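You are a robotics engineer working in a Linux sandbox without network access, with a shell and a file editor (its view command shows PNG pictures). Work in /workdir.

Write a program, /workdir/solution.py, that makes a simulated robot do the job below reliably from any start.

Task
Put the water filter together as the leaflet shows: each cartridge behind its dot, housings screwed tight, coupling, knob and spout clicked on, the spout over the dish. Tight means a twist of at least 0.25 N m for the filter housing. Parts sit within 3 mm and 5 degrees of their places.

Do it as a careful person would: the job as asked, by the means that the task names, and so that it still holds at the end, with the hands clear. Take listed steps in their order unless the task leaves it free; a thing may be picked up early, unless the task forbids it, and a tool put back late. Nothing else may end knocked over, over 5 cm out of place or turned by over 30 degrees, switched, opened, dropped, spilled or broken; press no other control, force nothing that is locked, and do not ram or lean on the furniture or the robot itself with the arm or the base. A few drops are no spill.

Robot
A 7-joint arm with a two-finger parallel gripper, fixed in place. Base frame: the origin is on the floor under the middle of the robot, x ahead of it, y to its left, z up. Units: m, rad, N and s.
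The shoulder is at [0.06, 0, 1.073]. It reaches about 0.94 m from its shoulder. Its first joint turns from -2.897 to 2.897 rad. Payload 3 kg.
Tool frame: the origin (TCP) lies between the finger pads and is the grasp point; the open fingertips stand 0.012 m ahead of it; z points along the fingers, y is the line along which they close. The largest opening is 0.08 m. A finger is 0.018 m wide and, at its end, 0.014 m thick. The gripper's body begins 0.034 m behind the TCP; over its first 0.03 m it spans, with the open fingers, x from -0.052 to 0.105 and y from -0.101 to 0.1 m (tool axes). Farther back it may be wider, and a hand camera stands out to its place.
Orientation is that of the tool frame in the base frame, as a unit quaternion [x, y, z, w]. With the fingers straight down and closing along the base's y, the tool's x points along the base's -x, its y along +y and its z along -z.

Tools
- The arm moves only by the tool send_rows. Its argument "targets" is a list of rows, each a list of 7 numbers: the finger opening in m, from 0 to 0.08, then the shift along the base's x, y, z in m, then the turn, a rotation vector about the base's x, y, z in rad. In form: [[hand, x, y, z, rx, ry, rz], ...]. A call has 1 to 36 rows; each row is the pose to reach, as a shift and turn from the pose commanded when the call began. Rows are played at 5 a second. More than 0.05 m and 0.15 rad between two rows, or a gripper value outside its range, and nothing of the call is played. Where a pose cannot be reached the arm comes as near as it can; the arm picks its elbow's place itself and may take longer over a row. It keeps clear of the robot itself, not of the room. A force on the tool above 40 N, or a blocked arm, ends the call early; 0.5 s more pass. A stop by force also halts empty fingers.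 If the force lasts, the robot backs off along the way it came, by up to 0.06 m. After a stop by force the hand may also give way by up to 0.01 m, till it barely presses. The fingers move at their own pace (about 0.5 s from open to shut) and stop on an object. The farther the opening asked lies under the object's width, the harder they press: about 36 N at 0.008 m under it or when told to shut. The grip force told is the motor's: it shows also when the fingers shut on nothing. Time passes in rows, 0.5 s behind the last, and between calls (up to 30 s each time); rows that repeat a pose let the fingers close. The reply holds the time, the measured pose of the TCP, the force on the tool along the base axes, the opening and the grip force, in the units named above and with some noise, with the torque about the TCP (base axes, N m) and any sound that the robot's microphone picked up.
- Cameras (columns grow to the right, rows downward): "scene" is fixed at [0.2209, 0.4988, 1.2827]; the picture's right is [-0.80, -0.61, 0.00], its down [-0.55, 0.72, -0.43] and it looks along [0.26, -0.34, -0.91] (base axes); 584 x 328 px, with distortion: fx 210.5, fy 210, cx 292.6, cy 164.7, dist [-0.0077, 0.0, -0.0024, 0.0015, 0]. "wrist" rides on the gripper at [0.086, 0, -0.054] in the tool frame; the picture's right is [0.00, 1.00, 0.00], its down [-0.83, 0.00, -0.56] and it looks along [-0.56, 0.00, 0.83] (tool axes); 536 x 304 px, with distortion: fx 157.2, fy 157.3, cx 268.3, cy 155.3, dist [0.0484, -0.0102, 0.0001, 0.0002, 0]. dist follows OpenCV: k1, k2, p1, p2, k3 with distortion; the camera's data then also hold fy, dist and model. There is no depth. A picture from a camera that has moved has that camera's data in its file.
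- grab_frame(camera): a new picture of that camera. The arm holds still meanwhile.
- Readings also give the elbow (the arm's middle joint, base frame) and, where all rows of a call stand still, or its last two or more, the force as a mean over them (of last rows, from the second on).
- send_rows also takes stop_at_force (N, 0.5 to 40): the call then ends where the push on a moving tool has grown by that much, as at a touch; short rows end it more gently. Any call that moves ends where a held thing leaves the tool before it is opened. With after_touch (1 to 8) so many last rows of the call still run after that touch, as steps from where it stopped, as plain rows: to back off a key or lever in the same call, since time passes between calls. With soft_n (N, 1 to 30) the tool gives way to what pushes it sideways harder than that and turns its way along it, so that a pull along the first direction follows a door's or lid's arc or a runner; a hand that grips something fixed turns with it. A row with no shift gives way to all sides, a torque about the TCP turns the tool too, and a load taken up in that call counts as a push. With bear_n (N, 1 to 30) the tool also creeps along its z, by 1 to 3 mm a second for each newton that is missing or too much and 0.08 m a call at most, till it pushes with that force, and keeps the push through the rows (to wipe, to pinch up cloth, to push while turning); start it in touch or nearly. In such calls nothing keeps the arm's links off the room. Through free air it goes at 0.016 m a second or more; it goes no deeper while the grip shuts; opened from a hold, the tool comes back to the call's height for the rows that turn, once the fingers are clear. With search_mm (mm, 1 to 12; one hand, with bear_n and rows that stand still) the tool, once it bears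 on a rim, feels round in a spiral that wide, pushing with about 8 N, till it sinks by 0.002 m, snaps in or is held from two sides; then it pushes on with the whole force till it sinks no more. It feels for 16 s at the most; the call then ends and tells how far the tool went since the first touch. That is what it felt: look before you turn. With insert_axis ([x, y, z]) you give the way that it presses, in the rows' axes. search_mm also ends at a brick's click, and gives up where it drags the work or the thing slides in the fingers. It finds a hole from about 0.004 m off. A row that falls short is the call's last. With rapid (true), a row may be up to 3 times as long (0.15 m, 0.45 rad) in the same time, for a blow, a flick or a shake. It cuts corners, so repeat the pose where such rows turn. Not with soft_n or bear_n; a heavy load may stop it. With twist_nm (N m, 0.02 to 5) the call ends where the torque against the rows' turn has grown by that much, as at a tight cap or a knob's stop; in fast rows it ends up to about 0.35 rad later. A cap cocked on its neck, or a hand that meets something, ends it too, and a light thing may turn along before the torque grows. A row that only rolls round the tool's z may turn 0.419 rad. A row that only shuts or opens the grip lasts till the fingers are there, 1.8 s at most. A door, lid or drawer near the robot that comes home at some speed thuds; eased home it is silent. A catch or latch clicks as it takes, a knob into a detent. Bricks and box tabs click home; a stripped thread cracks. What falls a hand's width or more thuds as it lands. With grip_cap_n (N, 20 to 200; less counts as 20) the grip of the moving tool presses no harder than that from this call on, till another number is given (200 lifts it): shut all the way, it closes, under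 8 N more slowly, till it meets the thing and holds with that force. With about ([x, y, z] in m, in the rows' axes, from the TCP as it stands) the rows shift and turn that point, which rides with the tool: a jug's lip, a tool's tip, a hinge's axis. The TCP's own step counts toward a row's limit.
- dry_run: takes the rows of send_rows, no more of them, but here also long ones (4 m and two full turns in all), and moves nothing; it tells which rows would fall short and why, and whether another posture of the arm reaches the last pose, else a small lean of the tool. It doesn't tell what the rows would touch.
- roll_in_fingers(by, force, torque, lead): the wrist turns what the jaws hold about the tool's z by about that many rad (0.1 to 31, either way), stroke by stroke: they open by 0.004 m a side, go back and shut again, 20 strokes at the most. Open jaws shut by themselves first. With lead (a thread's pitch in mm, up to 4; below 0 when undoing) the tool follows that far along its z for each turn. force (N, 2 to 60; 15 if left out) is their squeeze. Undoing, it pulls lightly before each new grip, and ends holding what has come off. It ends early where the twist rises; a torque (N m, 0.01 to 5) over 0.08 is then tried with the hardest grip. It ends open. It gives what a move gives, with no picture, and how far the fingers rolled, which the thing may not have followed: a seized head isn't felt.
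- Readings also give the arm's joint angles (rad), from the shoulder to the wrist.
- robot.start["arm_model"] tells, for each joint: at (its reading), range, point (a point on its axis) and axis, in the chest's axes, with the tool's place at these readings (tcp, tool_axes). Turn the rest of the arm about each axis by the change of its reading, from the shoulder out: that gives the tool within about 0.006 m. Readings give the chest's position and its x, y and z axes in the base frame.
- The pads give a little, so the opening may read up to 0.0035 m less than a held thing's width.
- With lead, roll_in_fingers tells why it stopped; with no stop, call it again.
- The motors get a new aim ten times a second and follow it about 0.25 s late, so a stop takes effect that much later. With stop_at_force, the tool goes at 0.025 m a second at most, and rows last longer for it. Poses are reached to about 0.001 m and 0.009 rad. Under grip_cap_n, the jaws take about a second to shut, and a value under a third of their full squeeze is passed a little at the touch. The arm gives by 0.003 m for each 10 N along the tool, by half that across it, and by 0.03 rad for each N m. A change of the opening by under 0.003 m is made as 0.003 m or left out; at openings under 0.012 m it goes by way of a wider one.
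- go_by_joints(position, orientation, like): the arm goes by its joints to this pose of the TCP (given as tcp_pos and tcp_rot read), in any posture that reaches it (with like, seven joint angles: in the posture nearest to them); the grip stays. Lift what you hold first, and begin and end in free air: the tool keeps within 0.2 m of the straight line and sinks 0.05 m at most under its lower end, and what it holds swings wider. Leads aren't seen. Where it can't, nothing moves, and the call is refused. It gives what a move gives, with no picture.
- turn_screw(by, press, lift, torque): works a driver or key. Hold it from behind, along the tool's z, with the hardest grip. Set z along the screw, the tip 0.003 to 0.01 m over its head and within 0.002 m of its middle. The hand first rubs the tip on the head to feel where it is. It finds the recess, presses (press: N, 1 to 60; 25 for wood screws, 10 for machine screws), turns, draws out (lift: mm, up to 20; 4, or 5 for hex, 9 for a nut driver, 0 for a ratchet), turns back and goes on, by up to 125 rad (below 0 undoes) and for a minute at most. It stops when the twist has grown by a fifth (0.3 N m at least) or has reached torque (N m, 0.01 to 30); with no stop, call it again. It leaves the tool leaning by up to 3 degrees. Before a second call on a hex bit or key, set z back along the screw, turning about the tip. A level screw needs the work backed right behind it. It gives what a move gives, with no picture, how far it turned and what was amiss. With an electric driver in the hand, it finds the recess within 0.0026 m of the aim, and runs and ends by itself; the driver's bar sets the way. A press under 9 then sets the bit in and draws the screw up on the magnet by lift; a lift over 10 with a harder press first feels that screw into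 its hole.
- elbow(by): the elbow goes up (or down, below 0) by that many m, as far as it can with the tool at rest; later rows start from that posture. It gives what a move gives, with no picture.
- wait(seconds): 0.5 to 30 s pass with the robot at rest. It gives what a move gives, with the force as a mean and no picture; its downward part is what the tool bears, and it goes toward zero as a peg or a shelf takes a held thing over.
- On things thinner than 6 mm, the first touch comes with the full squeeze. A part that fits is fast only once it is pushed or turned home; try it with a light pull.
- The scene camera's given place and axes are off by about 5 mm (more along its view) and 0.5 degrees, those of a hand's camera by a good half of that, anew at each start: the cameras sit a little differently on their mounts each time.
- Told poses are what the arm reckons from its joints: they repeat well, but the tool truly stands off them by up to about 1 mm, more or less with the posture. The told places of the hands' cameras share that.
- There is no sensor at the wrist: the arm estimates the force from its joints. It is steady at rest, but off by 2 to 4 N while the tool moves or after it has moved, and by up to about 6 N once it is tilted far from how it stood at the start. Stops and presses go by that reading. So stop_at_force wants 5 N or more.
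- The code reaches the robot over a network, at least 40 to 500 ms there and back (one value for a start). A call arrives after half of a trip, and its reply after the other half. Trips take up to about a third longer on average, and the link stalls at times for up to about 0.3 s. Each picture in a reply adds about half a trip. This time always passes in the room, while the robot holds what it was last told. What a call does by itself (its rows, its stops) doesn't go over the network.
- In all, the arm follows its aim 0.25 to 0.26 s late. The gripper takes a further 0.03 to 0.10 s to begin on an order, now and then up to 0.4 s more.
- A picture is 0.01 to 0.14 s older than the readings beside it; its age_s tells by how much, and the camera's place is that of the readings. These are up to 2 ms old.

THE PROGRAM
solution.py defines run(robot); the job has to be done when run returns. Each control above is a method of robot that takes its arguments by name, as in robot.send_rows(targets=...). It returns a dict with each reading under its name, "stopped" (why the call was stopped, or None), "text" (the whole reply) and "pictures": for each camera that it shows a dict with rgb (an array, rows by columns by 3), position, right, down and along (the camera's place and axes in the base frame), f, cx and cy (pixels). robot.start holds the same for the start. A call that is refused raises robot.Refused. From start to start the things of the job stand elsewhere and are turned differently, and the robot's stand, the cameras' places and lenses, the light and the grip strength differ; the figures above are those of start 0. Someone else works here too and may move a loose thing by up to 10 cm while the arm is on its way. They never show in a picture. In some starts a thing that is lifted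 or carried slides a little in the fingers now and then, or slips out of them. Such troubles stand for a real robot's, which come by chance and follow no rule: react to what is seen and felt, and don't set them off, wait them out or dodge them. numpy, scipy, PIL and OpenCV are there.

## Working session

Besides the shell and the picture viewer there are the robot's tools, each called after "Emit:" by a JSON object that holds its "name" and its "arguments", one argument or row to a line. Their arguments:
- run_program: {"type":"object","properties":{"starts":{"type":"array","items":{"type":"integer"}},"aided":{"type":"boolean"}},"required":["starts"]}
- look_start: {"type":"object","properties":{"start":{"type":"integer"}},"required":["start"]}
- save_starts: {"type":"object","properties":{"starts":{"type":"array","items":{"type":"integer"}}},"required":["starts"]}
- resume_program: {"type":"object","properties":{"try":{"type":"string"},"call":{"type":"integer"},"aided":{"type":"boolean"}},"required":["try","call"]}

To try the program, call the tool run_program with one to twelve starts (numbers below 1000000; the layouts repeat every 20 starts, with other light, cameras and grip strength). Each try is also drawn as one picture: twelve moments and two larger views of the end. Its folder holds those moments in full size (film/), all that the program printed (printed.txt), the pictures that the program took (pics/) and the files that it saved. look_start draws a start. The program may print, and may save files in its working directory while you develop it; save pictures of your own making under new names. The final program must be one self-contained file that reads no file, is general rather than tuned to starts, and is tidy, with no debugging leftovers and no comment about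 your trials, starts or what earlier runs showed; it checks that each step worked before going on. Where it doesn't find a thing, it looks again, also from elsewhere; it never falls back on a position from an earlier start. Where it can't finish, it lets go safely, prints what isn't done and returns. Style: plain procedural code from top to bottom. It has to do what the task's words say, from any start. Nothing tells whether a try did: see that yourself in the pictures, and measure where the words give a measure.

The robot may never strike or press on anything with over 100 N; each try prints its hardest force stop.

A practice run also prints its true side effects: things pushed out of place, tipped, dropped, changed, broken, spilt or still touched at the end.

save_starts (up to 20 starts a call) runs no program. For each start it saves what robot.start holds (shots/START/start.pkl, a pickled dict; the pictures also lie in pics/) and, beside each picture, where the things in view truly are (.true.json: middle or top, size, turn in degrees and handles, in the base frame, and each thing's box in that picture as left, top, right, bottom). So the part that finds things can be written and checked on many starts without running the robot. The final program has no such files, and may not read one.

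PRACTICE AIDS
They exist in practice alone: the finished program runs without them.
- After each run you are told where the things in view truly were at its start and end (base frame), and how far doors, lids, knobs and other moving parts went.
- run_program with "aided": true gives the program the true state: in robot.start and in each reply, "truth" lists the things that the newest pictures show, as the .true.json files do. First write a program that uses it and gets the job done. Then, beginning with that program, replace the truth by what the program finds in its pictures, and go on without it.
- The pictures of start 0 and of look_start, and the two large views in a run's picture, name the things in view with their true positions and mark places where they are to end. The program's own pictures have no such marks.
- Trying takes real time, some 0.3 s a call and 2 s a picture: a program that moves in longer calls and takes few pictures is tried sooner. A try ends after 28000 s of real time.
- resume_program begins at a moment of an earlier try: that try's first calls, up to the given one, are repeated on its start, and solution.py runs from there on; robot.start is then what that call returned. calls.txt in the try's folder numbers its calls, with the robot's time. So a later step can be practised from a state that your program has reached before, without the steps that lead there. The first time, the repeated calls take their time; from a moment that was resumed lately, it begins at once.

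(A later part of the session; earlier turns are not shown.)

View /workdir/v/a.png

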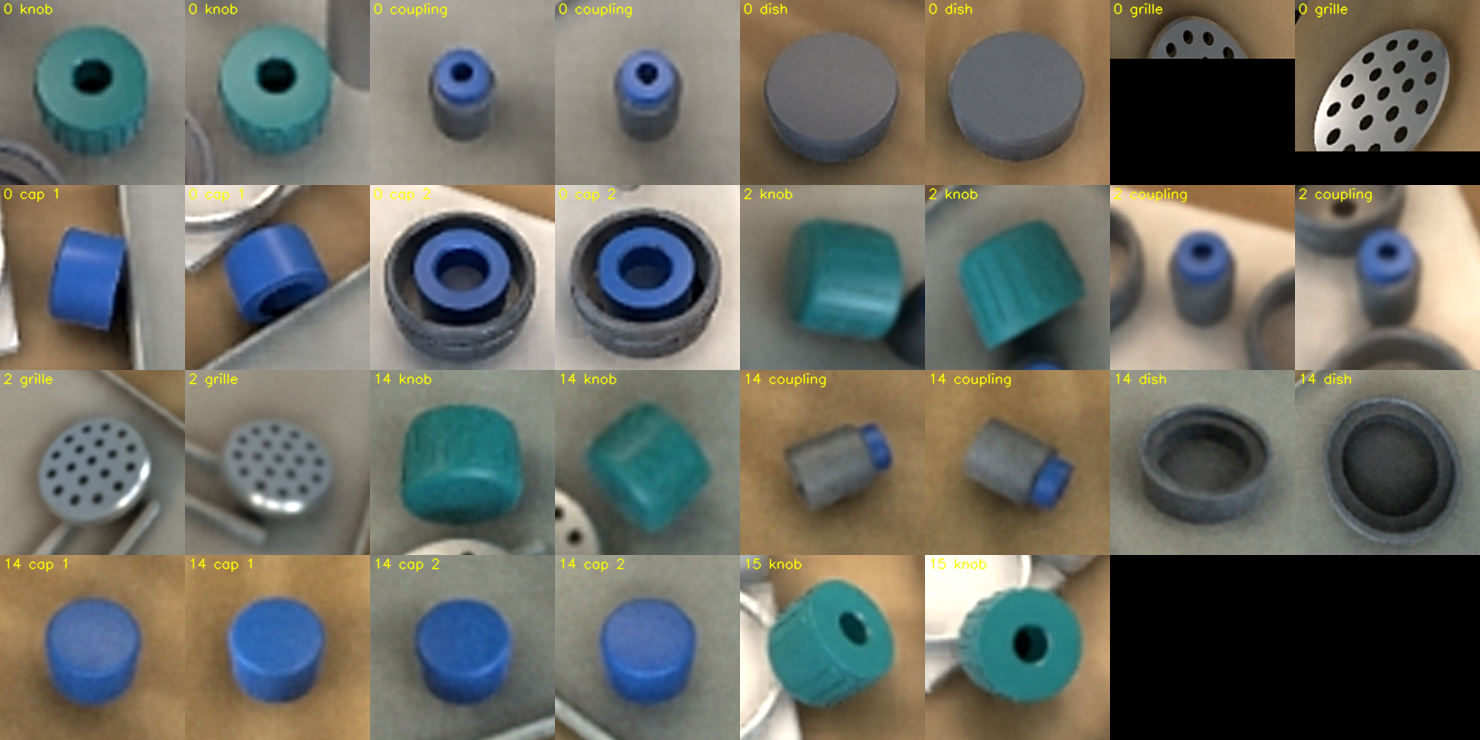

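```bash
cd /workdir && wc -l src/*.py && cat src/a_arm.py src/b_shapes.py
```

```text
  199 src/a_arm.py
  179 src/b_shapes.py
  306 src/c_vision.py
  230 src/d_move.py
  278 src/e_track.py
  560 src/f_job.py
   48 src/z_dev.py
 1800 total
import math

import cv2
import numpy as np
from scipy.spatial.transform import Rotation

TABLE = 0.72
UP = np.array([0.0, 0.0, 1.0])
MM = 0.001

ARM = {}
WORLD = {}


# ---------------------------------------------------------------- geometry

def unit(v):
    return v / np.maximum(np.linalg.norm(v, axis=-1, keepdims=True), 1e-12)


def turn(vector):
    return Rotation.from_rotvec(vector).as_matrix()


def turn_of(matrix):
    return Rotation.from_matrix(matrix).as_rotvec()


def heading(angle):
    return np.array([math.cos(angle), math.sin(angle), 0.0])


def wrap(angle):
    return (angle + math.pi) % (2 * math.pi) - math.pi


def tool_down(yaw, lean=0.0):
    """Fingers down and the hand camera facing along yaw; lean swings the fingertips that way."""
    return turn(UP * yaw) @ turn([0.0, -lean, 0.0]) @ np.diag([-1.0, 1.0, -1.0])


def circle(radius, count):
    angles = np.arange(count) * 2 * math.pi / count
    return radius * np.stack([np.cos(angles), np.sin(angles), 0 * angles], 1)


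# ---------------------------------------------------------------- the arm's kinematics and room to move

HAND_BOXES = MM * np.array([
    [[-32, -50, -105], [32, 50, -34]],
    [[-25, -104, -125], [25, 104, -34]],
    [[-32, -102, -148], [32, 0, -100]],
    [[-52, -26, -80], [-25, 26, -34]],
    [[64, -17, -80], [107, 17, -33]],
    [[30, -7, -100], [70, 7, -58]]])
FINGERTIP = 0.013
WRIST_RADIUS = 0.045
# A wall cupboard may hang over the back of the table: this far behind the trays, the arm stays under this height.
CUPBOARD = (0.26, 1.32)
MAST = np.array([[-0.18, 0.18, 0.74], [-0.18, 0.18, 1.6]])


def learn_arm(start):
    model = start["arm_model"]
    axes = np.array(start["chest axes"]).T
    chest = np.array(start["chest position"])
    ARM["at"] = np.array(model["at"])
    ARM["low"], ARM["high"] = np.array(model["range"]).T
    ARM["point"] = np.array(model["point"]) @ axes.T + chest
    ARM["axis"] = unit(np.array(model["axis"]) @ axes.T)
    ARM["tcp"] = axes @ model["tcp"] + chest
    ARM["tool"] = Rotation.from_matrix(axes @ np.array(model["tool_axes"]).T).as_matrix()


def chain(q):
    """Joint points, joint axes, TCP and tool axes for each row of joint angles."""
    rot = np.tile(np.eye(3), (len(q), 1, 1))
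    shift = np.zeros((len(q), 3))
    points, axes = [], []
    for i in range(7):
        points.append(rot @ ARM["point"][i] + shift)
        axes.append(rot @ ARM["axis"][i])
        step = turn(axes[i] * (q[:, i:i + 1] - ARM["at"][i]))
        rot = step @ rot
        shift = np.einsum("nij,nj->ni", step, shift - points[i]) + points[i]
    return np.stack(points, 1), np.stack(axes, 1), rot @ ARM["tcp"] + shift, rot @ ARM["tool"]


def solve_joints(q, pos, rot, rounds):
    """Joint angles near q that reach the poses, and which of them do."""
    q = q.copy()
    for _ in range(rounds + 1):
        points, axes, tcp, tool = chain(q)
        miss = np.hstack([pos - tcp, 0.3 * turn_of(rot @ tool.transpose(0, 2, 1))])
        jac = np.concatenate([np.cross(axes, tcp[:, None] - points), 0.3 * axes], 2)
        room = np.minimum(q - ARM["low"], ARM["high"] - q)
        ease = np.clip(room / 0.3, 0.02, 1.0)[:, :, None]
        gram = jac.transpose(0, 2, 1) @ (ease * jac) + 2e-5 * np.eye(6)
        step = ((ease * jac) @ np.linalg.solve(gram, miss[:, :, None]))[:, :, 0]
        step /= np.maximum(1.0, np.abs(step).max(1, keepdims=True) / 0.35)
        q = np.clip(q + step, ARM["low"] + 0.02, ARM["high"] - 0.02)
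    return q, np.linalg.norm(miss, axis=1) < 0.001


def postures(pos, rot):
    """Various postures for each pose: the joint angles and the index of the pose that they reach."""
    swings = [(0.0, 0.0)] + [(side * s, lift) for side in (1, -1)
                             for s, lift in ((0.5, -0.3), (0.5, 0.4), (1.1, -0.5), (1.1, 0.6), (1.6, 1.0), (1.6, -1.0))]
    index = np.repeat(np.arange(len(pos)), len(swings))
    swing, lift = np.tile(swings, (len(pos), 1)).T
    pos, rot = pos[index], rot[index]
    bearing = np.arctan2(pos[:, 1], pos[:, 0] - ARM["point"][0, 0])
    yaw = np.arctan2(-rot[:, 0, 1], rot[:, 1, 1])
    middle = (ARM["low"][6] + ARM["high"][6]) / 2
    roll = wrap(bearing - yaw - middle) + middle
    one = np.ones(len(pos))
    seeds = np.stack([bearing + swing, lift, -swing, 2.5 * one, lift * swing * 0.6, 0.8 * one, roll], 1)
    q, good = solve_joints(np.clip(seeds, ARM["low"] + 0.2, ARM["high"] - 0.2), pos, rot, 24)
    return q[good], index[good]


def segment_distance(points, a, b):
    """Distances (n, m) from points (m, 3) or (n, m, 3) to n segments."""
    along = (b - a)[:, None]
    rel = points - a[:, None]
    part = np.clip((rel * along).sum(2) / (along * along).sum(2), 0.0, 1.0)
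    return np.linalg.norm(rel - part[:, :, None] * along, axis=2)


def finger_boxes(opening):
    half = opening / 2
    boxes = [[[-0.0095, half, -0.012], [0.0095, half + 0.015, FINGERTIP]],
             [[-0.011, half, -0.034], [0.011, half + 0.026, -0.012]]]
    return np.array(boxes + [[[lo[0], -hi[1], lo[2]], [hi[0], -lo[1], hi[2]]] for lo, hi in boxes])


def hand_room(pos, rot, cloud, boxes):
    """The gap between the hand, at each of the poses, and the cloud (x, y, z, radius) or the table."""
    gaps = np.full(len(pos), 0.1)
    for i in range(len(pos)):
        local = (cloud[:, :3] - pos[i]) @ rot[i]
        near = (np.abs(local[:, :2]).max(1) < 0.15) & (local[:, 2] < 0.22)
        if near.any():
            local = local[near]
            out = np.maximum(boxes[:, None, 0] - local, local - boxes[:, None, 1])
            gap = np.linalg.norm(np.maximum(out, 0.0), axis=2) + np.minimum(out.max(2), 0.0)
            side = np.hypot(local[:, 0], local[:, 1]) - WRIST_RADIUS
            wrist = np.hypot(np.maximum(side, 0.0), np.maximum(local[:, 2] + 0.095, 0.0))
            gaps[i] = (np.minimum(gap.min(0), wrist) - cloud[near, 3]).min()
    slope = rot[:, None, 2]
    lowest = pos[:, 2] + np.minimum(HAND_BOXES[:, 0] * slope, HAND_BOXES[:, 1] * slope).sum(2).min(1)
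    return np.minimum(gaps, lowest - TABLE - 0.008)


def arm_room(q, cloud):
    """For each posture, the gap from the forearm and wrist to the cloud, and from the arm to the robot itself."""
    points, axes, tcp, tool = chain(q)
    wrist, side, fore = points[:, 5], axes[:, 5], axes[:, 4]
    links = [(wrist - 0.01 * side, wrist + 0.08 * side, 0.053),
             (wrist, tcp - 0.21 * tool[:, :, 2], 0.05),
             (wrist + 0.085 * side, wrist + 0.06 * side - 0.19 * fore, 0.04),
             (wrist - 0.22 * fore, points[:, 3], 0.06)]
    tall = cloud[cloud[:, 2] > TABLE + 0.1]
    room = np.full(len(q), 0.1)
    for a, b, radius in links:
        if len(tall):
            room = np.minimum(room, (segment_distance(tall[None, :, :3], a, b) - tall[:, 3]).min(1) - radius)
    tops = np.stack([wrist, wrist + 0.08 * side, (wrist + points[:, 3]) / 2 + 0.04 * side, points[:, 3]], 1)
    if "small tray" in WORLD:
        left, right = WORLD["big tray"]["pos"], WORLD["small tray"]["pos"]
        back = (tops - right) @ unit(np.cross(left - right, UP))
        room = np.minimum(room, np.maximum(CUPBOARD[0] - back, CUPBOARD[1] - tops[:, :, 2]).min(1).clip(0.05) - 0.05)
    knobs = MM * np.array([[86, 0, -56, 28], [0, 80, -58, 30], [0, -80, -58, 30], [0, 80, -100, 30], [0, -75, -120, 34],
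                           [0, 0, -60, 45], [0, 0, -140, 46], [0, 0, -210, 50], [0, 0, -270, 48]])
    balls = np.concatenate([tcp[:, None] + np.einsum("nij,kj->nki", tool, knobs[:, :3]),
                            np.stack([wrist, wrist + 0.08 * side, wrist + 0.07 * side - 0.1 * fore], 1)], 1)
    radii = np.r_[knobs[:, 3], 0.053, 0.053, 0.04]
    shoulder = points[:, 0]
    body = [(shoulder - 0.33 * UP, shoulder - 0.24 * UP, 0.075), (shoulder - 0.24 * UP, shoulder, 0.062),
            (shoulder - 0.075 * axes[:, 1], shoulder + 0.075 * axes[:, 1], 0.06),
            (shoulder - 0.08 * axes[:, 1], shoulder - 0.14 * UP, 0.055),
            (shoulder + 0.08 * axes[:, 1], shoulder + 0.14 * axes[:, 2], 0.055)]
    own = np.full(len(q), 0.1)
    for a, b, radius in body:
        own = np.minimum(own, (segment_distance(balls, a, b) - radii).min(1) - radius)
    elbow = np.stack([points[:, 2], points[:, 3] + 0.06 * axes[:, 3], points[:, 3] - 0.06 * axes[:, 3]], 1)
    own = np.minimum(own, segment_distance(elbow, MAST[:1], MAST[1:]).min(1) - 0.09)
    return room, own


def posture_cost(q, cloud):
    room, own = arm_room(q, cloud)
    limit = np.minimum(q - ARM["low"], ARM["high"] - q)
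    return (gap_cost(room - 0.004) + 0.6 * gap_cost(own - 0.012)
            + 8 * (np.maximum(0.25 - limit, 0.0) ** 2).sum(1) * 4 + 0.6 * q[:, 4] ** 2 + 0.15 * q[:, 2] ** 2)


def gap_cost(gap):
    return (np.maximum(0.022 - gap, 0.0) / 0.012) ** 3


# ---------------------------------------------------------------- what the things look like (mm, from the middle of the foot)
# A tube is (x, y, foot, top, outer radius, inner radius, rounding of the top, edges that show); the letters stand for
# the outer and inner rims of the top (t, i) and of the foot (b, u), and the sides (s). A wire is (points, radius);
# a box is (low corner, high corner).

def path(corners, step):
    """Points about step apart along the straight lines between the corners."""
    corners = np.array(corners, float)
    legs = [np.linspace(a, b, 2 + int(np.linalg.norm(b - a) / step))[:-1] for a, b in zip(corners, corners[1:])]
    return np.vstack(legs + [corners[-1]])


def loop(points):
    return np.vstack([points, points[:1]])


NECKS = [np.array([0.0, y, 30.0]) * MM for y in (80, 0, -80)]
NIPPLE = np.array([0.0, 130, 30.0]) * MM
STEM = np.array([-22, -141, 30.0]) * MM
SOCKET = np.array([25.0, -141, 30.0]) * MM
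SEAT = np.array([-78.0, -141, 8.0]) * MM
DOTS = [circle(7.4, 16)[:, [2, 0, 1]] + [-45.3, y, 16.0] for y in (80, 0, -80)]
SPOUT_BENDS = [[0, 0, 44], [0, 0, 141], [-9.3, 0, 159], [-27, 0, 167.6], [-86.5, 0, 167.6], [-99.6, 0, 160],
               [-104, 0, 148], [-104, 0, 130]]
TRAY_RIMS = [[[123 * s, -110, 10], [123 * s, 110, 10]] for s in (1, -1)] + [[[-110, 123 * s, 10], [110, 123 * s, 10]] for s in (1, -1)]
CARTRIDGE = {"tubes": [(0, 0, 0, 7.5, 17.5, 0, 0, "b"), (0, 0, 7.5, 83.5, 17.5, 0, 0, "bs"),
                       (0, 0, 83.5, 90.7, 17.8, 0, 0, "tb"), (0, 0, 90.7, 102, 6.9, 0, 2, "ts")]}
SHAPES = {
    "base": {"tubes": [(0, y, 30, 47, 21.95, 18.95, 0, "tibs") for y in (80, 0, -80)]
             + [(0, y, 29.8, 30, 4.85, 0, 0, "t") for y in (80, 0, -80)]
             + [(25, -141, 30, 47, 13.1, 8.1, 0, "ti"), (-22, -141, 30, 43, 4.9, 0, 0, ""),
                (0, 130, 30, 43, 4, 0, 0, ""), (-78, -141, 8, 13.4, 31.9, 28.6, 0, "")],
             "boxes": [([-44.5, -174, 0], [44.5, 144, 29.5]), ([-110, -173, 0], [-45, -109, 7.5])],
             "wires": [(loop(dot), 0.0) for dot in DOTS]},
    "dish": {"tubes": [(0, 0, 1.5, 17.7, 27.8, 25.3, 0, "tibs"), (0, 0, 3, 14, 25.3, 19.7, 0, "i"), (0, 0, 0, 3, 19.7, 0, 0, "t")]},
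    "grille": {"tubes": [(0, 0, 3, 8, 24, 0, 1.4, "t"), (0, 0, 1, 3, 23.8, 0, 0, "b"), (0, 0, 7.9, 8, 2, 0, 0, "t")]},
    "knob": {"tubes": [(0, 0, 2, 24, 16, 0, 2.3, "ts"), (0, 0, 0, 2, 15.7, 0, 0, "b")]},
    "coupling": {"tubes": [(0, 0, 0, 21.5, 9.9, 0, 1, "bs"), (0, 0, 22.1, 27.8, 7.3, 3, 0, "tib")]},
    "seal": {"tubes": [(0, 0, 0, 4, 26.9, 22.9, 0, "")], "wires": [(loop(circle(24.9, 44)) + 2 * UP, 2.5)]},
    "sediment": CARTRIDGE, "carbon": CARTRIDGE, "ceramic": CARTRIDGE,
    "cap": {"tubes": [(0, 0, 2, 18, 14, 0, 2.1, "ts"), (0, 0, 0, 2, 13.7, 0, 0, "b")]},
    "housing": {"tubes": [(0, 0, 113.7, 133, 17.6, 0, 3.5, "tbs")], "glass": [(0, 0, 0, 107, 26.4, 0, 0, "bs")]},
    "spout": {"tubes": [(0, 0, 0, 16, 6.3, 0, 0, "b"), (0, 0, 16, 36, 11.9, 0, 3, "tbs"), (0, 0, 42.4, 43.4, 7.9, 0, 0, "b")],
              "wires": [(path(SPOUT_BENDS, 5), 6.0)]},
    "tray": {"wires": [(path(rim, 10), 1.5) for rim in TRAY_RIMS]},
    "leaflet": {"wires": [(path([[0.58 * z, -225, z], [0.58 * z, 225, z]], 20), 4.0) for z in range(5, 276, 18)]},
}

# Spots that have a telling colour.
CARTRIDGE_TOP = ("white", circle(12.5, 8) + 90.7 * UP)
PAINT = {"dish": ("dark", circle(22, 8) + 14 * UP), "grille": ("holes", np.vstack([np.zeros((6, 3)), circle(9.3, 19), circle(18, 29)]) + 8 * UP),
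         "knob": ("teal", circle(9, 8) + 24 * UP), "coupling": ("bluer", circle(5.5, 8) + 27 * UP),
         "seal": ("red", circle(24.9, 24) + 2 * UP), "cap": ("blue", circle(9, 8) + 18 * UP),
         "sediment": CARTRIDGE_TOP, "carbon": CARTRIDGE_TOP, "ceramic": CARTRIDGE_TOP,
         "housing": ("white", circle(10, 8) + 133 * UP), "spout": ("grey", path(SPOUT_BENDS[3:5], 8)),
         "base": ("white", np.array([[x, y, 30] for x in (-33, 33) for y in (-120, -40, 40, 120)]))}

# How the parts are laid out on their trays: where to look first.
LAYOUT = {"small tray": {"dish": (-15, 60, 0), "grille": (-15, -60, 8), "knob": (63, -75, 0), "coupling": (63, 75, 0),
                         "cap 1": (-91, 70, 0), "cap 2": (-91, 0, 0), "cap 3": (-91, -70, 0), "spout": (104, 0, 1)},
          "big tray": {"seal 1": (-85, 85, 8), "seal 2": (-85, 0, 8), "seal 3": (-85, -85, 8),
                       "carbon": (-5, 80, 0), "ceramic": (-5, 0, 0), "sediment": (-5, -80, 0),
                       "housing 1": (75, -85, 0), "housing 2": (75, 0, 0), "housing 3": (75, 85, 0)}}
TRAY_FLOOR = 0.004
SPOUT_LEAN = 0.075

# What tells the trays and the base from afar: the height of a level, and colours at spots on it.
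MARKS = {
    "small tray": (16, [("blue", circle(6, 4) + [-91, y, 0]) for y in (70, 0, -70)]
                   + [("teal", circle(8, 4) + [63, -75, 0]), ("dark", circle(20, 6) + [-15, 60, 0]),
                      ("grey", path([[-55, -95, 0], [-55, 95, 0]], 30))]),
    "big tray": (14, [("red", circle(25, 10) + [-85, y, 0]) for y in (85, 0, -85)]
                 + [("grey", np.array([[-85, y, 0] for y in (85, 0, -85)])),
                    ("grey", path([[-45, -112, 0], [110, -112, 0]], 30)), ("grey", path([[-45, 112, 0], [110, 112, 0]], 30))]),
    "base": (34, [("dark", circle(19, 8) + [0, y, 0]) for y in (80, 0, -80)]
             + [("white", path([[-34, -160, 0], [-34, 130, 0]], 30)), ("white", np.array([[0, y, 0] for y in (-115, -40, 40, 115)])),
                ("white", circle(10, 4) + [-76, -141, 0]), ("dark", path([[-70, -70, 0], [-70, 140, 0]], 30))]),
}


def make_thing(kind, pos, rot=None):
    return {"kind": kind, "pos": np.array(pos, float), "rot": np.eye(3) if rot is None else rot}


def shape_of(thing):
    return thing.get("shape") or SHAPES[thing["kind"]]


def place_in(thing, local):
    return thing["pos"] + local @ thing["rot"].T


def yaw_of(thing):
    return math.atan2(thing["rot"][1, 0], thing["rot"][0, 0])


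def cloud_of(thing):
    """Balls (x, y, z, radius) that cover the thing's surface."""
    shape = shape_of(thing)
    balls = []
    for x, y, foot, top, radius, *_ in shape.get("tubes", []) + shape.get("glass", []):
        for z in np.linspace(top, foot, 1 + int((top - foot) // 14)):
            rim = circle(radius, max(4, int(radius * 0.7))) + [x, y, z]
            balls.append(np.c_[rim, np.zeros(len(rim))])
    for points, radius in shape.get("wires", []):
        if radius:
            balls.append(np.c_[points, np.full(len(points), radius)])
    for low, high in shape.get("boxes", []):
        x, y = np.meshgrid(*[np.linspace(low[i], high[i], 2 + int((high[i] - low[i]) // 16)) for i in (0, 1)])
        balls.append(np.c_[x.ravel(), y.ravel(), np.full(x.size, high[2]), np.zeros(x.size)])
    balls = np.vstack(balls) * MM
    return np.c_[place_in(thing, balls[:, :3]), balls[:, 3]]


def outline(thing, eye):
    """Points on the edges that the thing shows from eye, and the directions in which those edges run."""
    shape = shape_of(thing)
    eye = (eye - thing["pos"]) @ thing["rot"] / MM
    points, ways = [], []
    for x, y, foot, top, outer, inner, fillet, edges in shape.get("tubes", []) + shape.get("glass", []):
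        for letter, radius, z, rounding in (("t", outer, top, fillet), ("i", inner, top, 0), ("b", outer, foot, 0),
                                            ("u", inner, foot, 0)):
            if letter in edges:
                ring = circle(1.0, int(10 + 1.7 * radius))
                way = np.cross(UP, ring)
                rim = ring * (radius - rounding) + [x, y, z - rounding]
                normal = unit(np.cross(way, rim - eye))
                normal *= np.sign((normal * (ring + UP)).sum(1, keepdims=True))
                shows = (rounding == 0) | ((normal[:, 2] > -0.05) & ((normal * ring).sum(1) > -0.05))
                points.append((rim + rounding * normal)[shows])
                ways.append(way[shows])
        if "s" in edges:
            bearing = math.atan2(eye[1] - y, eye[0] - x)
            spread = math.acos(min(1.0, outer / math.hypot(eye[0] - x, eye[1] - y)))
            heights = np.linspace(foot + 1.5, top - fillet - 1.0, 3 + int((top - foot) // 4))
            for angle in (bearing + spread, bearing - spread):
                points.append(heading(angle) * outer + [x, y, 0] + np.outer(heights, UP))
                ways.append(np.tile(UP, (len(heights), 1)))
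    for line, radius in shape.get("wires", []):
        middle, way = (line[1:] + line[:-1]) / 2, unit(line[1:] - line[:-1])
        side = unit(np.cross(way, middle - eye))
        for sign in (1, -1) if radius else (0,):
            points.append(middle + sign * radius * side)
            ways.append(way)
    return place_in(thing, np.vstack(points) * MM), np.vstack(ways) @ thing["rot"].T


def through_boxes(start, way, boxes):
    """Whether the rays from start to start + way pass through any of the boxes."""
    way = np.where(np.abs(way) < 1e-9, 1e-9, way)
    a, b = (boxes[:, None, 0] - start) / way, (boxes[:, None, 1] - start) / way
    return (np.maximum(np.minimum(a, b).max(2), 0.0) < np.minimum(np.maximum(a, b).min(2), 1.0)).any(0)


def covered(points, eye, thing, margin):
    """Which points the thing, grown by margin (mm), hides from eye."""
    shape = shape_of(thing)
    start = (points - thing["pos"]) @ thing["rot"] / MM
    way = (eye - points) @ thing["rot"] / MM
    hidden = np.zeros(len(points), bool)
    rise = np.where(np.abs(way[:, 2]) < 1e-6, 1e-6, way[:, 2])
    flat = way[:, :2]
    for x, y, foot, top, outer, inner, fillet, _ in shape.get("tubes", []):
        top -= fillet * (margin < 0)
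        ends = np.sort(np.stack([foot - margin - start[:, 2], top + margin - start[:, 2]]) / rise, 0).clip(0.0, 1.0)
        rel = start[:, :2] - [x, y]
        closest = np.clip(-(rel * flat).sum(1) / np.maximum((flat * flat).sum(1), 1e-9), ends[0], ends[1])
        radii = np.linalg.norm(rel + np.stack([closest, ends[0], ends[1]])[:, :, None] * flat, axis=2)
        if top - foot + 2 * margin > 0:
            hidden |= (ends[1] > ends[0]) & (radii[0] < outer + margin) & (radii.max(0) > inner - margin * (inner > 0))
    if "boxes" in shape:
        hidden |= through_boxes(start, way, np.array(shape["boxes"], float))
    if margin > 0:
        for line, radius in shape.get("wires", []):
            if radius:
                hidden |= segment_distance(line[None], start, start + way).min(1) < radius + margin + 0.5
    return hidden
```

```bash
cd /workdir && cat src/c_vision.py
```

```text
# ---------------------------------------------------------------- pictures

CAMERA = {"error": np.zeros(6)}


def learn_camera(start):
    """Where the hand camera is said to sit on the tool."""
    picture = start["pictures"]["wrist"]
    CAMERA["at"] = (picture["position"] - ARM["tcp"]) @ ARM["tool"]
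    CAMERA["axes"] = ARM["tool"].T @ np.array([picture["right"], picture["down"], picture["along"]]).T
    CAMERA["error"] = np.zeros(6)


def make_view(picture, opening):
    told = Rotation.from_matrix(np.array([picture["right"], picture["down"], picture["along"]]).T).as_matrix()
    tool = told @ CAMERA["axes"].T
    image = cv2.GaussianBlur(picture["rgb"].astype(np.float32), (0, 0), 0.7)
    view = {"image": image, "told": told, "told at": np.array(picture["position"]), "opening": opening,
            "tool": tool, "tcp": picture["position"] - tool @ CAMERA["at"],
            "focal": np.array([picture["f"], picture.get("fy", picture["f"])]),
            "middle": np.array([picture["cx"], picture["cy"]]), "dist": np.array(picture.get("dist", np.zeros(5))),
            "slopes": slopes(image), "crisp": slopes(image - 0.9 * cv2.GaussianBlur(image, (0, 0), 3.0)),
            "level": image.mean(2) + 25, "tints": tints(image)}
    return aim_view(view)


def slopes(image):
    return [cv2.Sobel(image, cv2.CV_32F, *way, ksize=3, scale=0.125) for way in ((1, 0), (0, 1))]


def tints(image):
    """How much each pixel is of each colour, from 0 to 1; brightness is taken against that of the whole picture."""
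    red, green, blue = np.log(image + 8).transpose(2, 0, 1)
    light = (red + green + blue) / 3
    light -= np.median(light[:len(light) * 2 // 3])
    levels = {"blue": np.minimum(blue - red - 0.35, 2 * (blue - green - 0.12)) / 0.3,
              "teal": np.minimum(green - red - 0.3, 2 * (green - blue + 0.2)) / 0.3,
              "red": (red - green - 0.5) / 0.3, "grey": (0.6 - np.abs(red - blue - 0.05)) / 0.25,
              "bluer": (blue - red - cv2.GaussianBlur(blue - red, (0, 0), 18) - 0.12) / 0.25,
              "holes": (cv2.morphologyEx(light, cv2.MORPH_BLACKHAT, np.ones((9, 9))) - 0.05) / 0.2,
              "white": (light - 0.05) / 0.3, "dark": (0.3 - light) / 0.4}
    return {name: np.clip(level, 0.0, 1.0) for name, level in levels.items()}


def aim_view(view):
    view["eye"] = view["told at"] + view["told"] @ CAMERA["error"][:3]
    view["axes"] = view["told"] @ turn(CAMERA["error"][3:])
    return view


def project(view, points):
    """Pixels of the points; far outside the picture for those that aren't in front of the camera."""
    local = (points - view["eye"]) @ view["axes"]
    depth = np.maximum(local[..., 2], 1e-6)
    x, y = np.clip(local[..., 0] / depth, -1.9, 1.9), np.clip(local[..., 1] / depth, -1.3, 1.3)
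    k1, k2, p1, p2, k3 = view["dist"]
    r2 = x * x + y * y
    gain = 1 + r2 * (k1 + r2 * (k2 + r2 * k3))
    bent = np.stack([x * gain + 2 * p1 * x * y + p2 * (r2 + 2 * x * x), y * gain + p1 * (r2 + 2 * y * y) + 2 * p2 * x * y], -1)
    return np.where(((np.abs(x) < 1.9) & (np.abs(y) < 1.3) & (depth > 0.02))[..., None],
                    bent * view["focal"] + view["middle"], -1000.0)


def in_picture(view, pixels, border=3):
    height, width = view["image"].shape[:2]
    return ((pixels > border) & (pixels < [width - 1 - border, height - 1 - border])).all(-1)


def sample(image, pixels):
    flat = pixels.reshape(-1, 2).astype(np.float32)
    padded = np.resize(flat, (-(-len(flat) // 512), 512, 2))
    values = cv2.remap(image, padded, None, cv2.INTER_LINEAR, borderMode=cv2.BORDER_REPLICATE)
    return values.reshape(-1, *image.shape[2:])[:len(flat)].reshape(pixels.shape[:-1] + image.shape[2:])


def behind_fingers(view, points):
    """Which points the fingers hide; they are grown by the uncertainty of the camera's place."""
    half = view["opening"] / 2
    boxes = np.array([[[-0.012, half - 0.002, -0.014], [0.012, half + 0.017, 0.014]],
                      [[-0.013, half + 0.002, -0.024], [0.013, half + 0.025, -0.008]],
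                      [[-0.014, half - 0.002, -0.04], [0.014, half + 0.03, -0.022]],
                      [[-0.034, -0.11, -0.1], [0.034, 0.11, -0.032]]])
    mirrored = boxes[:3] * [1, -1, 1]
    mirrored[:, :, 1] = mirrored[:, ::-1, 1]
    start = (points - view["tcp"]) @ view["tool"]
    return through_boxes(start, (view["eye"] - points) @ view["tool"], np.vstack([boxes, mirrored]))


def seen_edges(view, thing, others):
    """The thing's edge points that show in the view, their pixels and the edges' normals in the picture."""
    points, ways = outline(thing, view["eye"])
    pixels = project(view, points)
    show = ~covered(points, view["eye"], thing, -0.3)
    show[show] = unhidden(view, points[show], others)
    points, pixels = points[show], pixels[show]
    run = unit(project(view, points + 1e-4 * ways[show]) - pixels)
    return points, pixels, np.stack([-run[:, 1], run[:, 0]], 1)


def edge_strength(view, pixels, normals):
    """Contrast across the edges at these pixels, from 0 to 1."""
    right, down = (sample(slope, pixels) for slope in view["crisp"])
    across = np.linalg.norm(right * normals[:, :1] + down * normals[:, 1:], axis=-1)
    along = np.linalg.norm(right * normals[:, 1:] - down * normals[:, :1], axis=-1)
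    contrast = np.maximum(across - along, 0.0) / sample(view["level"], pixels)
    return contrast / (contrast + 0.03)


def nearest_edges(view, pixels, normals, reach):
    """How far along its normal each pixel lies from an edge in the picture, and that edge's weight."""
    steps = np.arange(-reach - 0.25, reach + 0.3, 0.25)
    spots = pixels[:, None] + steps[:, None] * normals[:, None]
    across = sum(sample(view["slopes"][i], spots) * normals[:, None, i:i + 1] for i in (0, 1))
    slope = cv2.GaussianBlur(np.linalg.norm(across, axis=2), (5, 1), 1.0, borderType=cv2.BORDER_REPLICATE)
    peaks = (slope[:, 1:-1] >= slope[:, :-2]) & (slope[:, 1:-1] > slope[:, 2:])
    merit = slope[:, 1:-1] * peaks * np.exp(-(steps[1:-1] / reach) ** 2)
    best, rows = merit.argmax(1) + 1, np.arange(len(pixels))
    before, peak, after = slope[rows, best - 1], slope[rows, best], slope[rows, best + 1]
    offset = steps[best] + 0.125 * np.clip((before - after) / np.minimum(before - 2 * peak + after, -1e-6), -1, 1)
    contrast = peak / sample(view["level"], pixels)
    return offset, (merit.max(1) > 0) * np.clip((contrast - 0.02) / 0.1, 0.0, 1.0)


def pixel_rates(view, points, pixels, normals):
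    """Pixels along the normals for each metre that the points move along x, y and z."""
    return np.stack([((project(view, points + 1e-4 * way) - pixels) * normals).sum(1) / 1e-4 for way in np.eye(3)], 1)


def fit_thing(views, thing, others, moves, pivot=None, reaches=(3.0, 2.0, 1.5, 1.25), calibrate=False):
    """Move the thing till its edges lie on those in the views.

    Each column of moves is a shift and a turn about pivot that is as likely as the others. With calibrate,
    the camera's place on the hand is fitted too. Returns the thing and the share of its edges that were found."""
    thing = dict(thing)
    pivot = np.zeros(3) if pivot is None else (pivot - thing["pos"]) @ thing["rot"]
    count = moves.shape[1]
    spread = np.array([0.005, 0.005, 0.005, 0.01, 0.01, 0.01]) * calibrate
    gone = np.r_[np.zeros(count), calibrate * CAMERA["error"] / np.maximum(spread, 1e-9)]
    share = 0.0
    for reach in reaches:
        rates, offsets, weights = [], [], []
        centre = place_in(thing, pivot)
        for view in views:
            points, pixels, normals = seen_edges(aim_view(view), thing, others)
            if len(points) < 8:
                continue
            rate = pixel_rates(view, points, pixels, normals)
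            own = np.hstack([rate, np.cross(points - centre, rate)]) @ moves
            camera = -np.hstack([rate @ view["told"], np.cross(points - view["eye"], rate) @ view["told"]]) * spread
            offset, weight = nearest_edges(view, pixels, normals, reach)
            rates.append(np.hstack([own, camera]))
            offsets.append(offset)
            weights.append(weight)
        if not rates:
            return thing, 0.0
        rates, offsets, weights = np.vstack(rates), np.concatenate(offsets), np.concatenate(weights)
        step = np.zeros(count + 6)
        for _ in range(5):
            trust = weights / (1 + ((offsets - rates @ step) / (0.35 * reach)) ** 2) ** 1.5
            step = np.linalg.solve(rates.T @ (rates * trust[:, None]) + np.eye(count + 6), rates.T @ (trust * offsets) - gone)
        gone += step
        twist = moves @ step[:count]
        thing["rot"] = turn(twist[3:]) @ thing["rot"]
        thing["pos"] = centre + twist[:3] - thing["rot"] @ pivot
        CAMERA["error"] = CAMERA["error"] + step[count:] * spread
        share = float(((np.abs(offsets - rates @ step) < 0.7) & (weights > 0.1)).mean())
    return thing, share


def unhidden(view, points, others):
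    show = in_picture(view, project(view, points)) & ~behind_fingers(view, points)
    for other in others:
        if show.any():
            show[show] = ~covered(points[show], view["eye"], other, 1.0)
    return show


def shift_scores(views, thing, others, shifts):
    """For each small shift of the thing, how well its edges and its colour agree with the views."""
    edges, count, colour, spots = np.zeros(len(shifts)), 0, np.zeros(len(shifts)), 0
    tint, paint = PAINT.get(thing["kind"], ("grey", np.zeros((0, 3))))
    paint = place_in(thing, paint * MM)
    for view in views:
        points, pixels, normals = seen_edges(view, thing, others)
        if len(points) >= 8:
            every = slice(None, None, 1 + len(points) // 110)
            moved = project(view, points[every] + shifts[:, None])
            edges += (edge_strength(view, moved, normals[every]) * in_picture(view, moved)).sum(1)
            count += len(points[every])
            shown = paint[unhidden(view, paint, others)]
            if len(shown):
                colour += sample(view["tints"][tint], project(view, shown + shifts[:, None])).sum(1)
                spots += len(shown)
    return edges / (count + 5) * (0.3 + 0.7 * (colour + 0.5) / (spots + 1))


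def square(reach, step):
    line = np.arange(-round(reach / step), round(reach / step) + 1) * step
    x, y = np.meshgrid(line, line)
    return np.c_[x.ravel(), y.ravel(), np.zeros(x.size)]


def freedom(shift=(0, 0, 0), spin=(0, 0, 0), axes=np.eye(3)):
    """Columns for fit_thing, from the likely shifts along the axes and turns about them."""
    both = np.kron(np.eye(2), axes) * np.r_[shift, spin]
    return both[:, np.r_[shift, spin] > 0]


STANDING = freedom((0.01, 0.01, 0))
TURNING = freedom((0.01, 0.01, 0), (0, 0, 0.05))
LEANING = freedom((0.005, 0.005, 0), (0.04, 0.04, 0.1))


def likeness(views, thing, others):
    return float(shift_scores(views, thing, others, np.zeros((1, 3)))[0])


def locate(views, thing, others, reach=0.008):
    """Find a standing thing that is within reach of where it is thought to be; also gives its likeness there."""
    shifts = square(reach, reach / 8)
    thing = dict(thing, pos=thing["pos"] + shifts[shift_scores(views, thing, others, shifts).argmax()])
    moves = {"base": TURNING, "tray": TURNING, "spout": LEANING if len(views) > 1 else TURNING}.get(thing["kind"], STANDING)
    thing, _ = fit_thing(views, thing, others, moves)
    return thing, likeness(views, thing, others)


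# ---------------------------------------------------------------- finding things from afar

MAP_STEP = 0.004
MAP = square(0.8, MAP_STEP).reshape(401, 401, 3) + [0.3, 0.2, TABLE]


def find_marks(views, name, yaws):
    """The place of a tray or of the base, by its colours on a map of the table; also gives how well they agree."""
    level, marks = MARKS[name]
    spots = MAP + level * MM * UP
    sums, total = {tint: 0.0 for tint, _ in marks}, 1e-3
    for view in views:
        distance = np.linalg.norm(spots - view["eye"], axis=2)
        pixels = project(view, spots)
        weight = in_picture(view, pixels) & (distance < 0.85)
        weight[weight] = ~behind_fingers(view, spots[weight])
        weight = weight / distance ** 4
        total = total + weight
        for tint in sums:
            sums[tint] = sums[tint] + weight * sample(view["tints"][tint], pixels)
    maps = {tint: np.pad(cv2.GaussianBlur((sums[tint] / total).astype(np.float32), (0, 0), 0.6), 50) for tint in sums}
    if "red" in maps:
        maps["red"] = np.minimum(3 * maps["red"], 1.0)
    best = (-1.0, None)
    for yaw in yaws:
        score = np.zeros(MAP.shape[:2], np.float32)
        for tint, points in marks:
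            cells = np.round(points * MM @ turn(UP * yaw).T / MAP_STEP).astype(int) + 50
            score += np.sqrt(sum(maps[tint][y:y + len(MAP), x:x + len(MAP)] for x, y, _ in cells) / len(cells)) / len(marks)
        if score.max() > best[0]:
            best = (float(score.max()), make_thing(name.split()[-1], MAP[np.unravel_index(score.argmax(), score.shape)], turn(UP * yaw)))
    return best[1], best[0]


def find_leaflet(views, base):
    """The leaflet behind the base: the sloping plane on which the views show the same print."""
    across, height = np.meshgrid(np.arange(-0.45, 0.451, 0.006), np.arange(0.02, 0.2, 0.006))
    sheet = np.stack([0.58 * height, across, height], 2)
    greys = [cv2.GaussianBlur(np.log(view["image"].mean(2) + 8), (0, 0), 0.8) for view in views]
    best = (0.0, None)
    for yaw in np.radians(np.arange(-39, 40, 3)):
        for back in np.arange(0.04, 0.3, 0.008):
            plane = make_thing("leaflet", place_in(base, np.array([back, 0, 0])), base["rot"] @ turn(UP * yaw))
            spots = place_in(plane, sheet)
            prints = []
            for view, grey in zip(views, greys):
                pixels = project(view, spots)
                patch = sample(grey, pixels)
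                detail = patch - cv2.blur(patch, (7, 7))
                prints.append(in_picture(view, pixels) * detail / np.sqrt(cv2.blur(detail ** 2, (9, 9)) + 0.003))
            alike = (sum(prints) ** 2 - sum(one ** 2 for one in prints)).mean(0)
            window = np.convolve(alike, np.ones(68) / 68, "same")
            if window.max() > best[0]:
                best = (float(window.max()), dict(plane, pos=place_in(plane, np.array([0, across[0, window.argmax()], 0]))))
    return best[1], best[0]


def search(views, thing, others, reach):
    """Look for a standing thing within reach of where it was; gives the best match and its likeness."""
    tile = square(0.024, 0.003)
    found = []
    for middle in square(reach, 0.051):
        there = dict(thing, pos=thing["pos"] + middle)
        scores = shift_scores(views, there, nearby(others, there, views), tile)
        for other in others:
            scores *= np.linalg.norm((there["pos"] + tile - other["pos"])[:, :2], axis=1) > 0.02
        found.append((scores.max(), dict(there, pos=there["pos"] + tile[scores.argmax()])))
    found.sort(key=lambda match: -match[0])
    return max((locate(views, match, others, 0.004) for _, match in found[:5]), key=lambda match: match[1])


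def nearby(others, thing, views):
    """Those of the others that may hide the thing in one of the views."""
    eyes = np.array([view["eye"] for view in views])
    spots = np.tile(thing["pos"], (len(eyes), 1))
    return [other for other in others
            if segment_distance(other["pos"][None] * [1, 1, 0], spots * [1, 1, 0], eyes * [1, 1, 0] + 1e-6).min()
            < {"base": 0.25, "spout": 0.18}.get(other["kind"], 0.1)]
```

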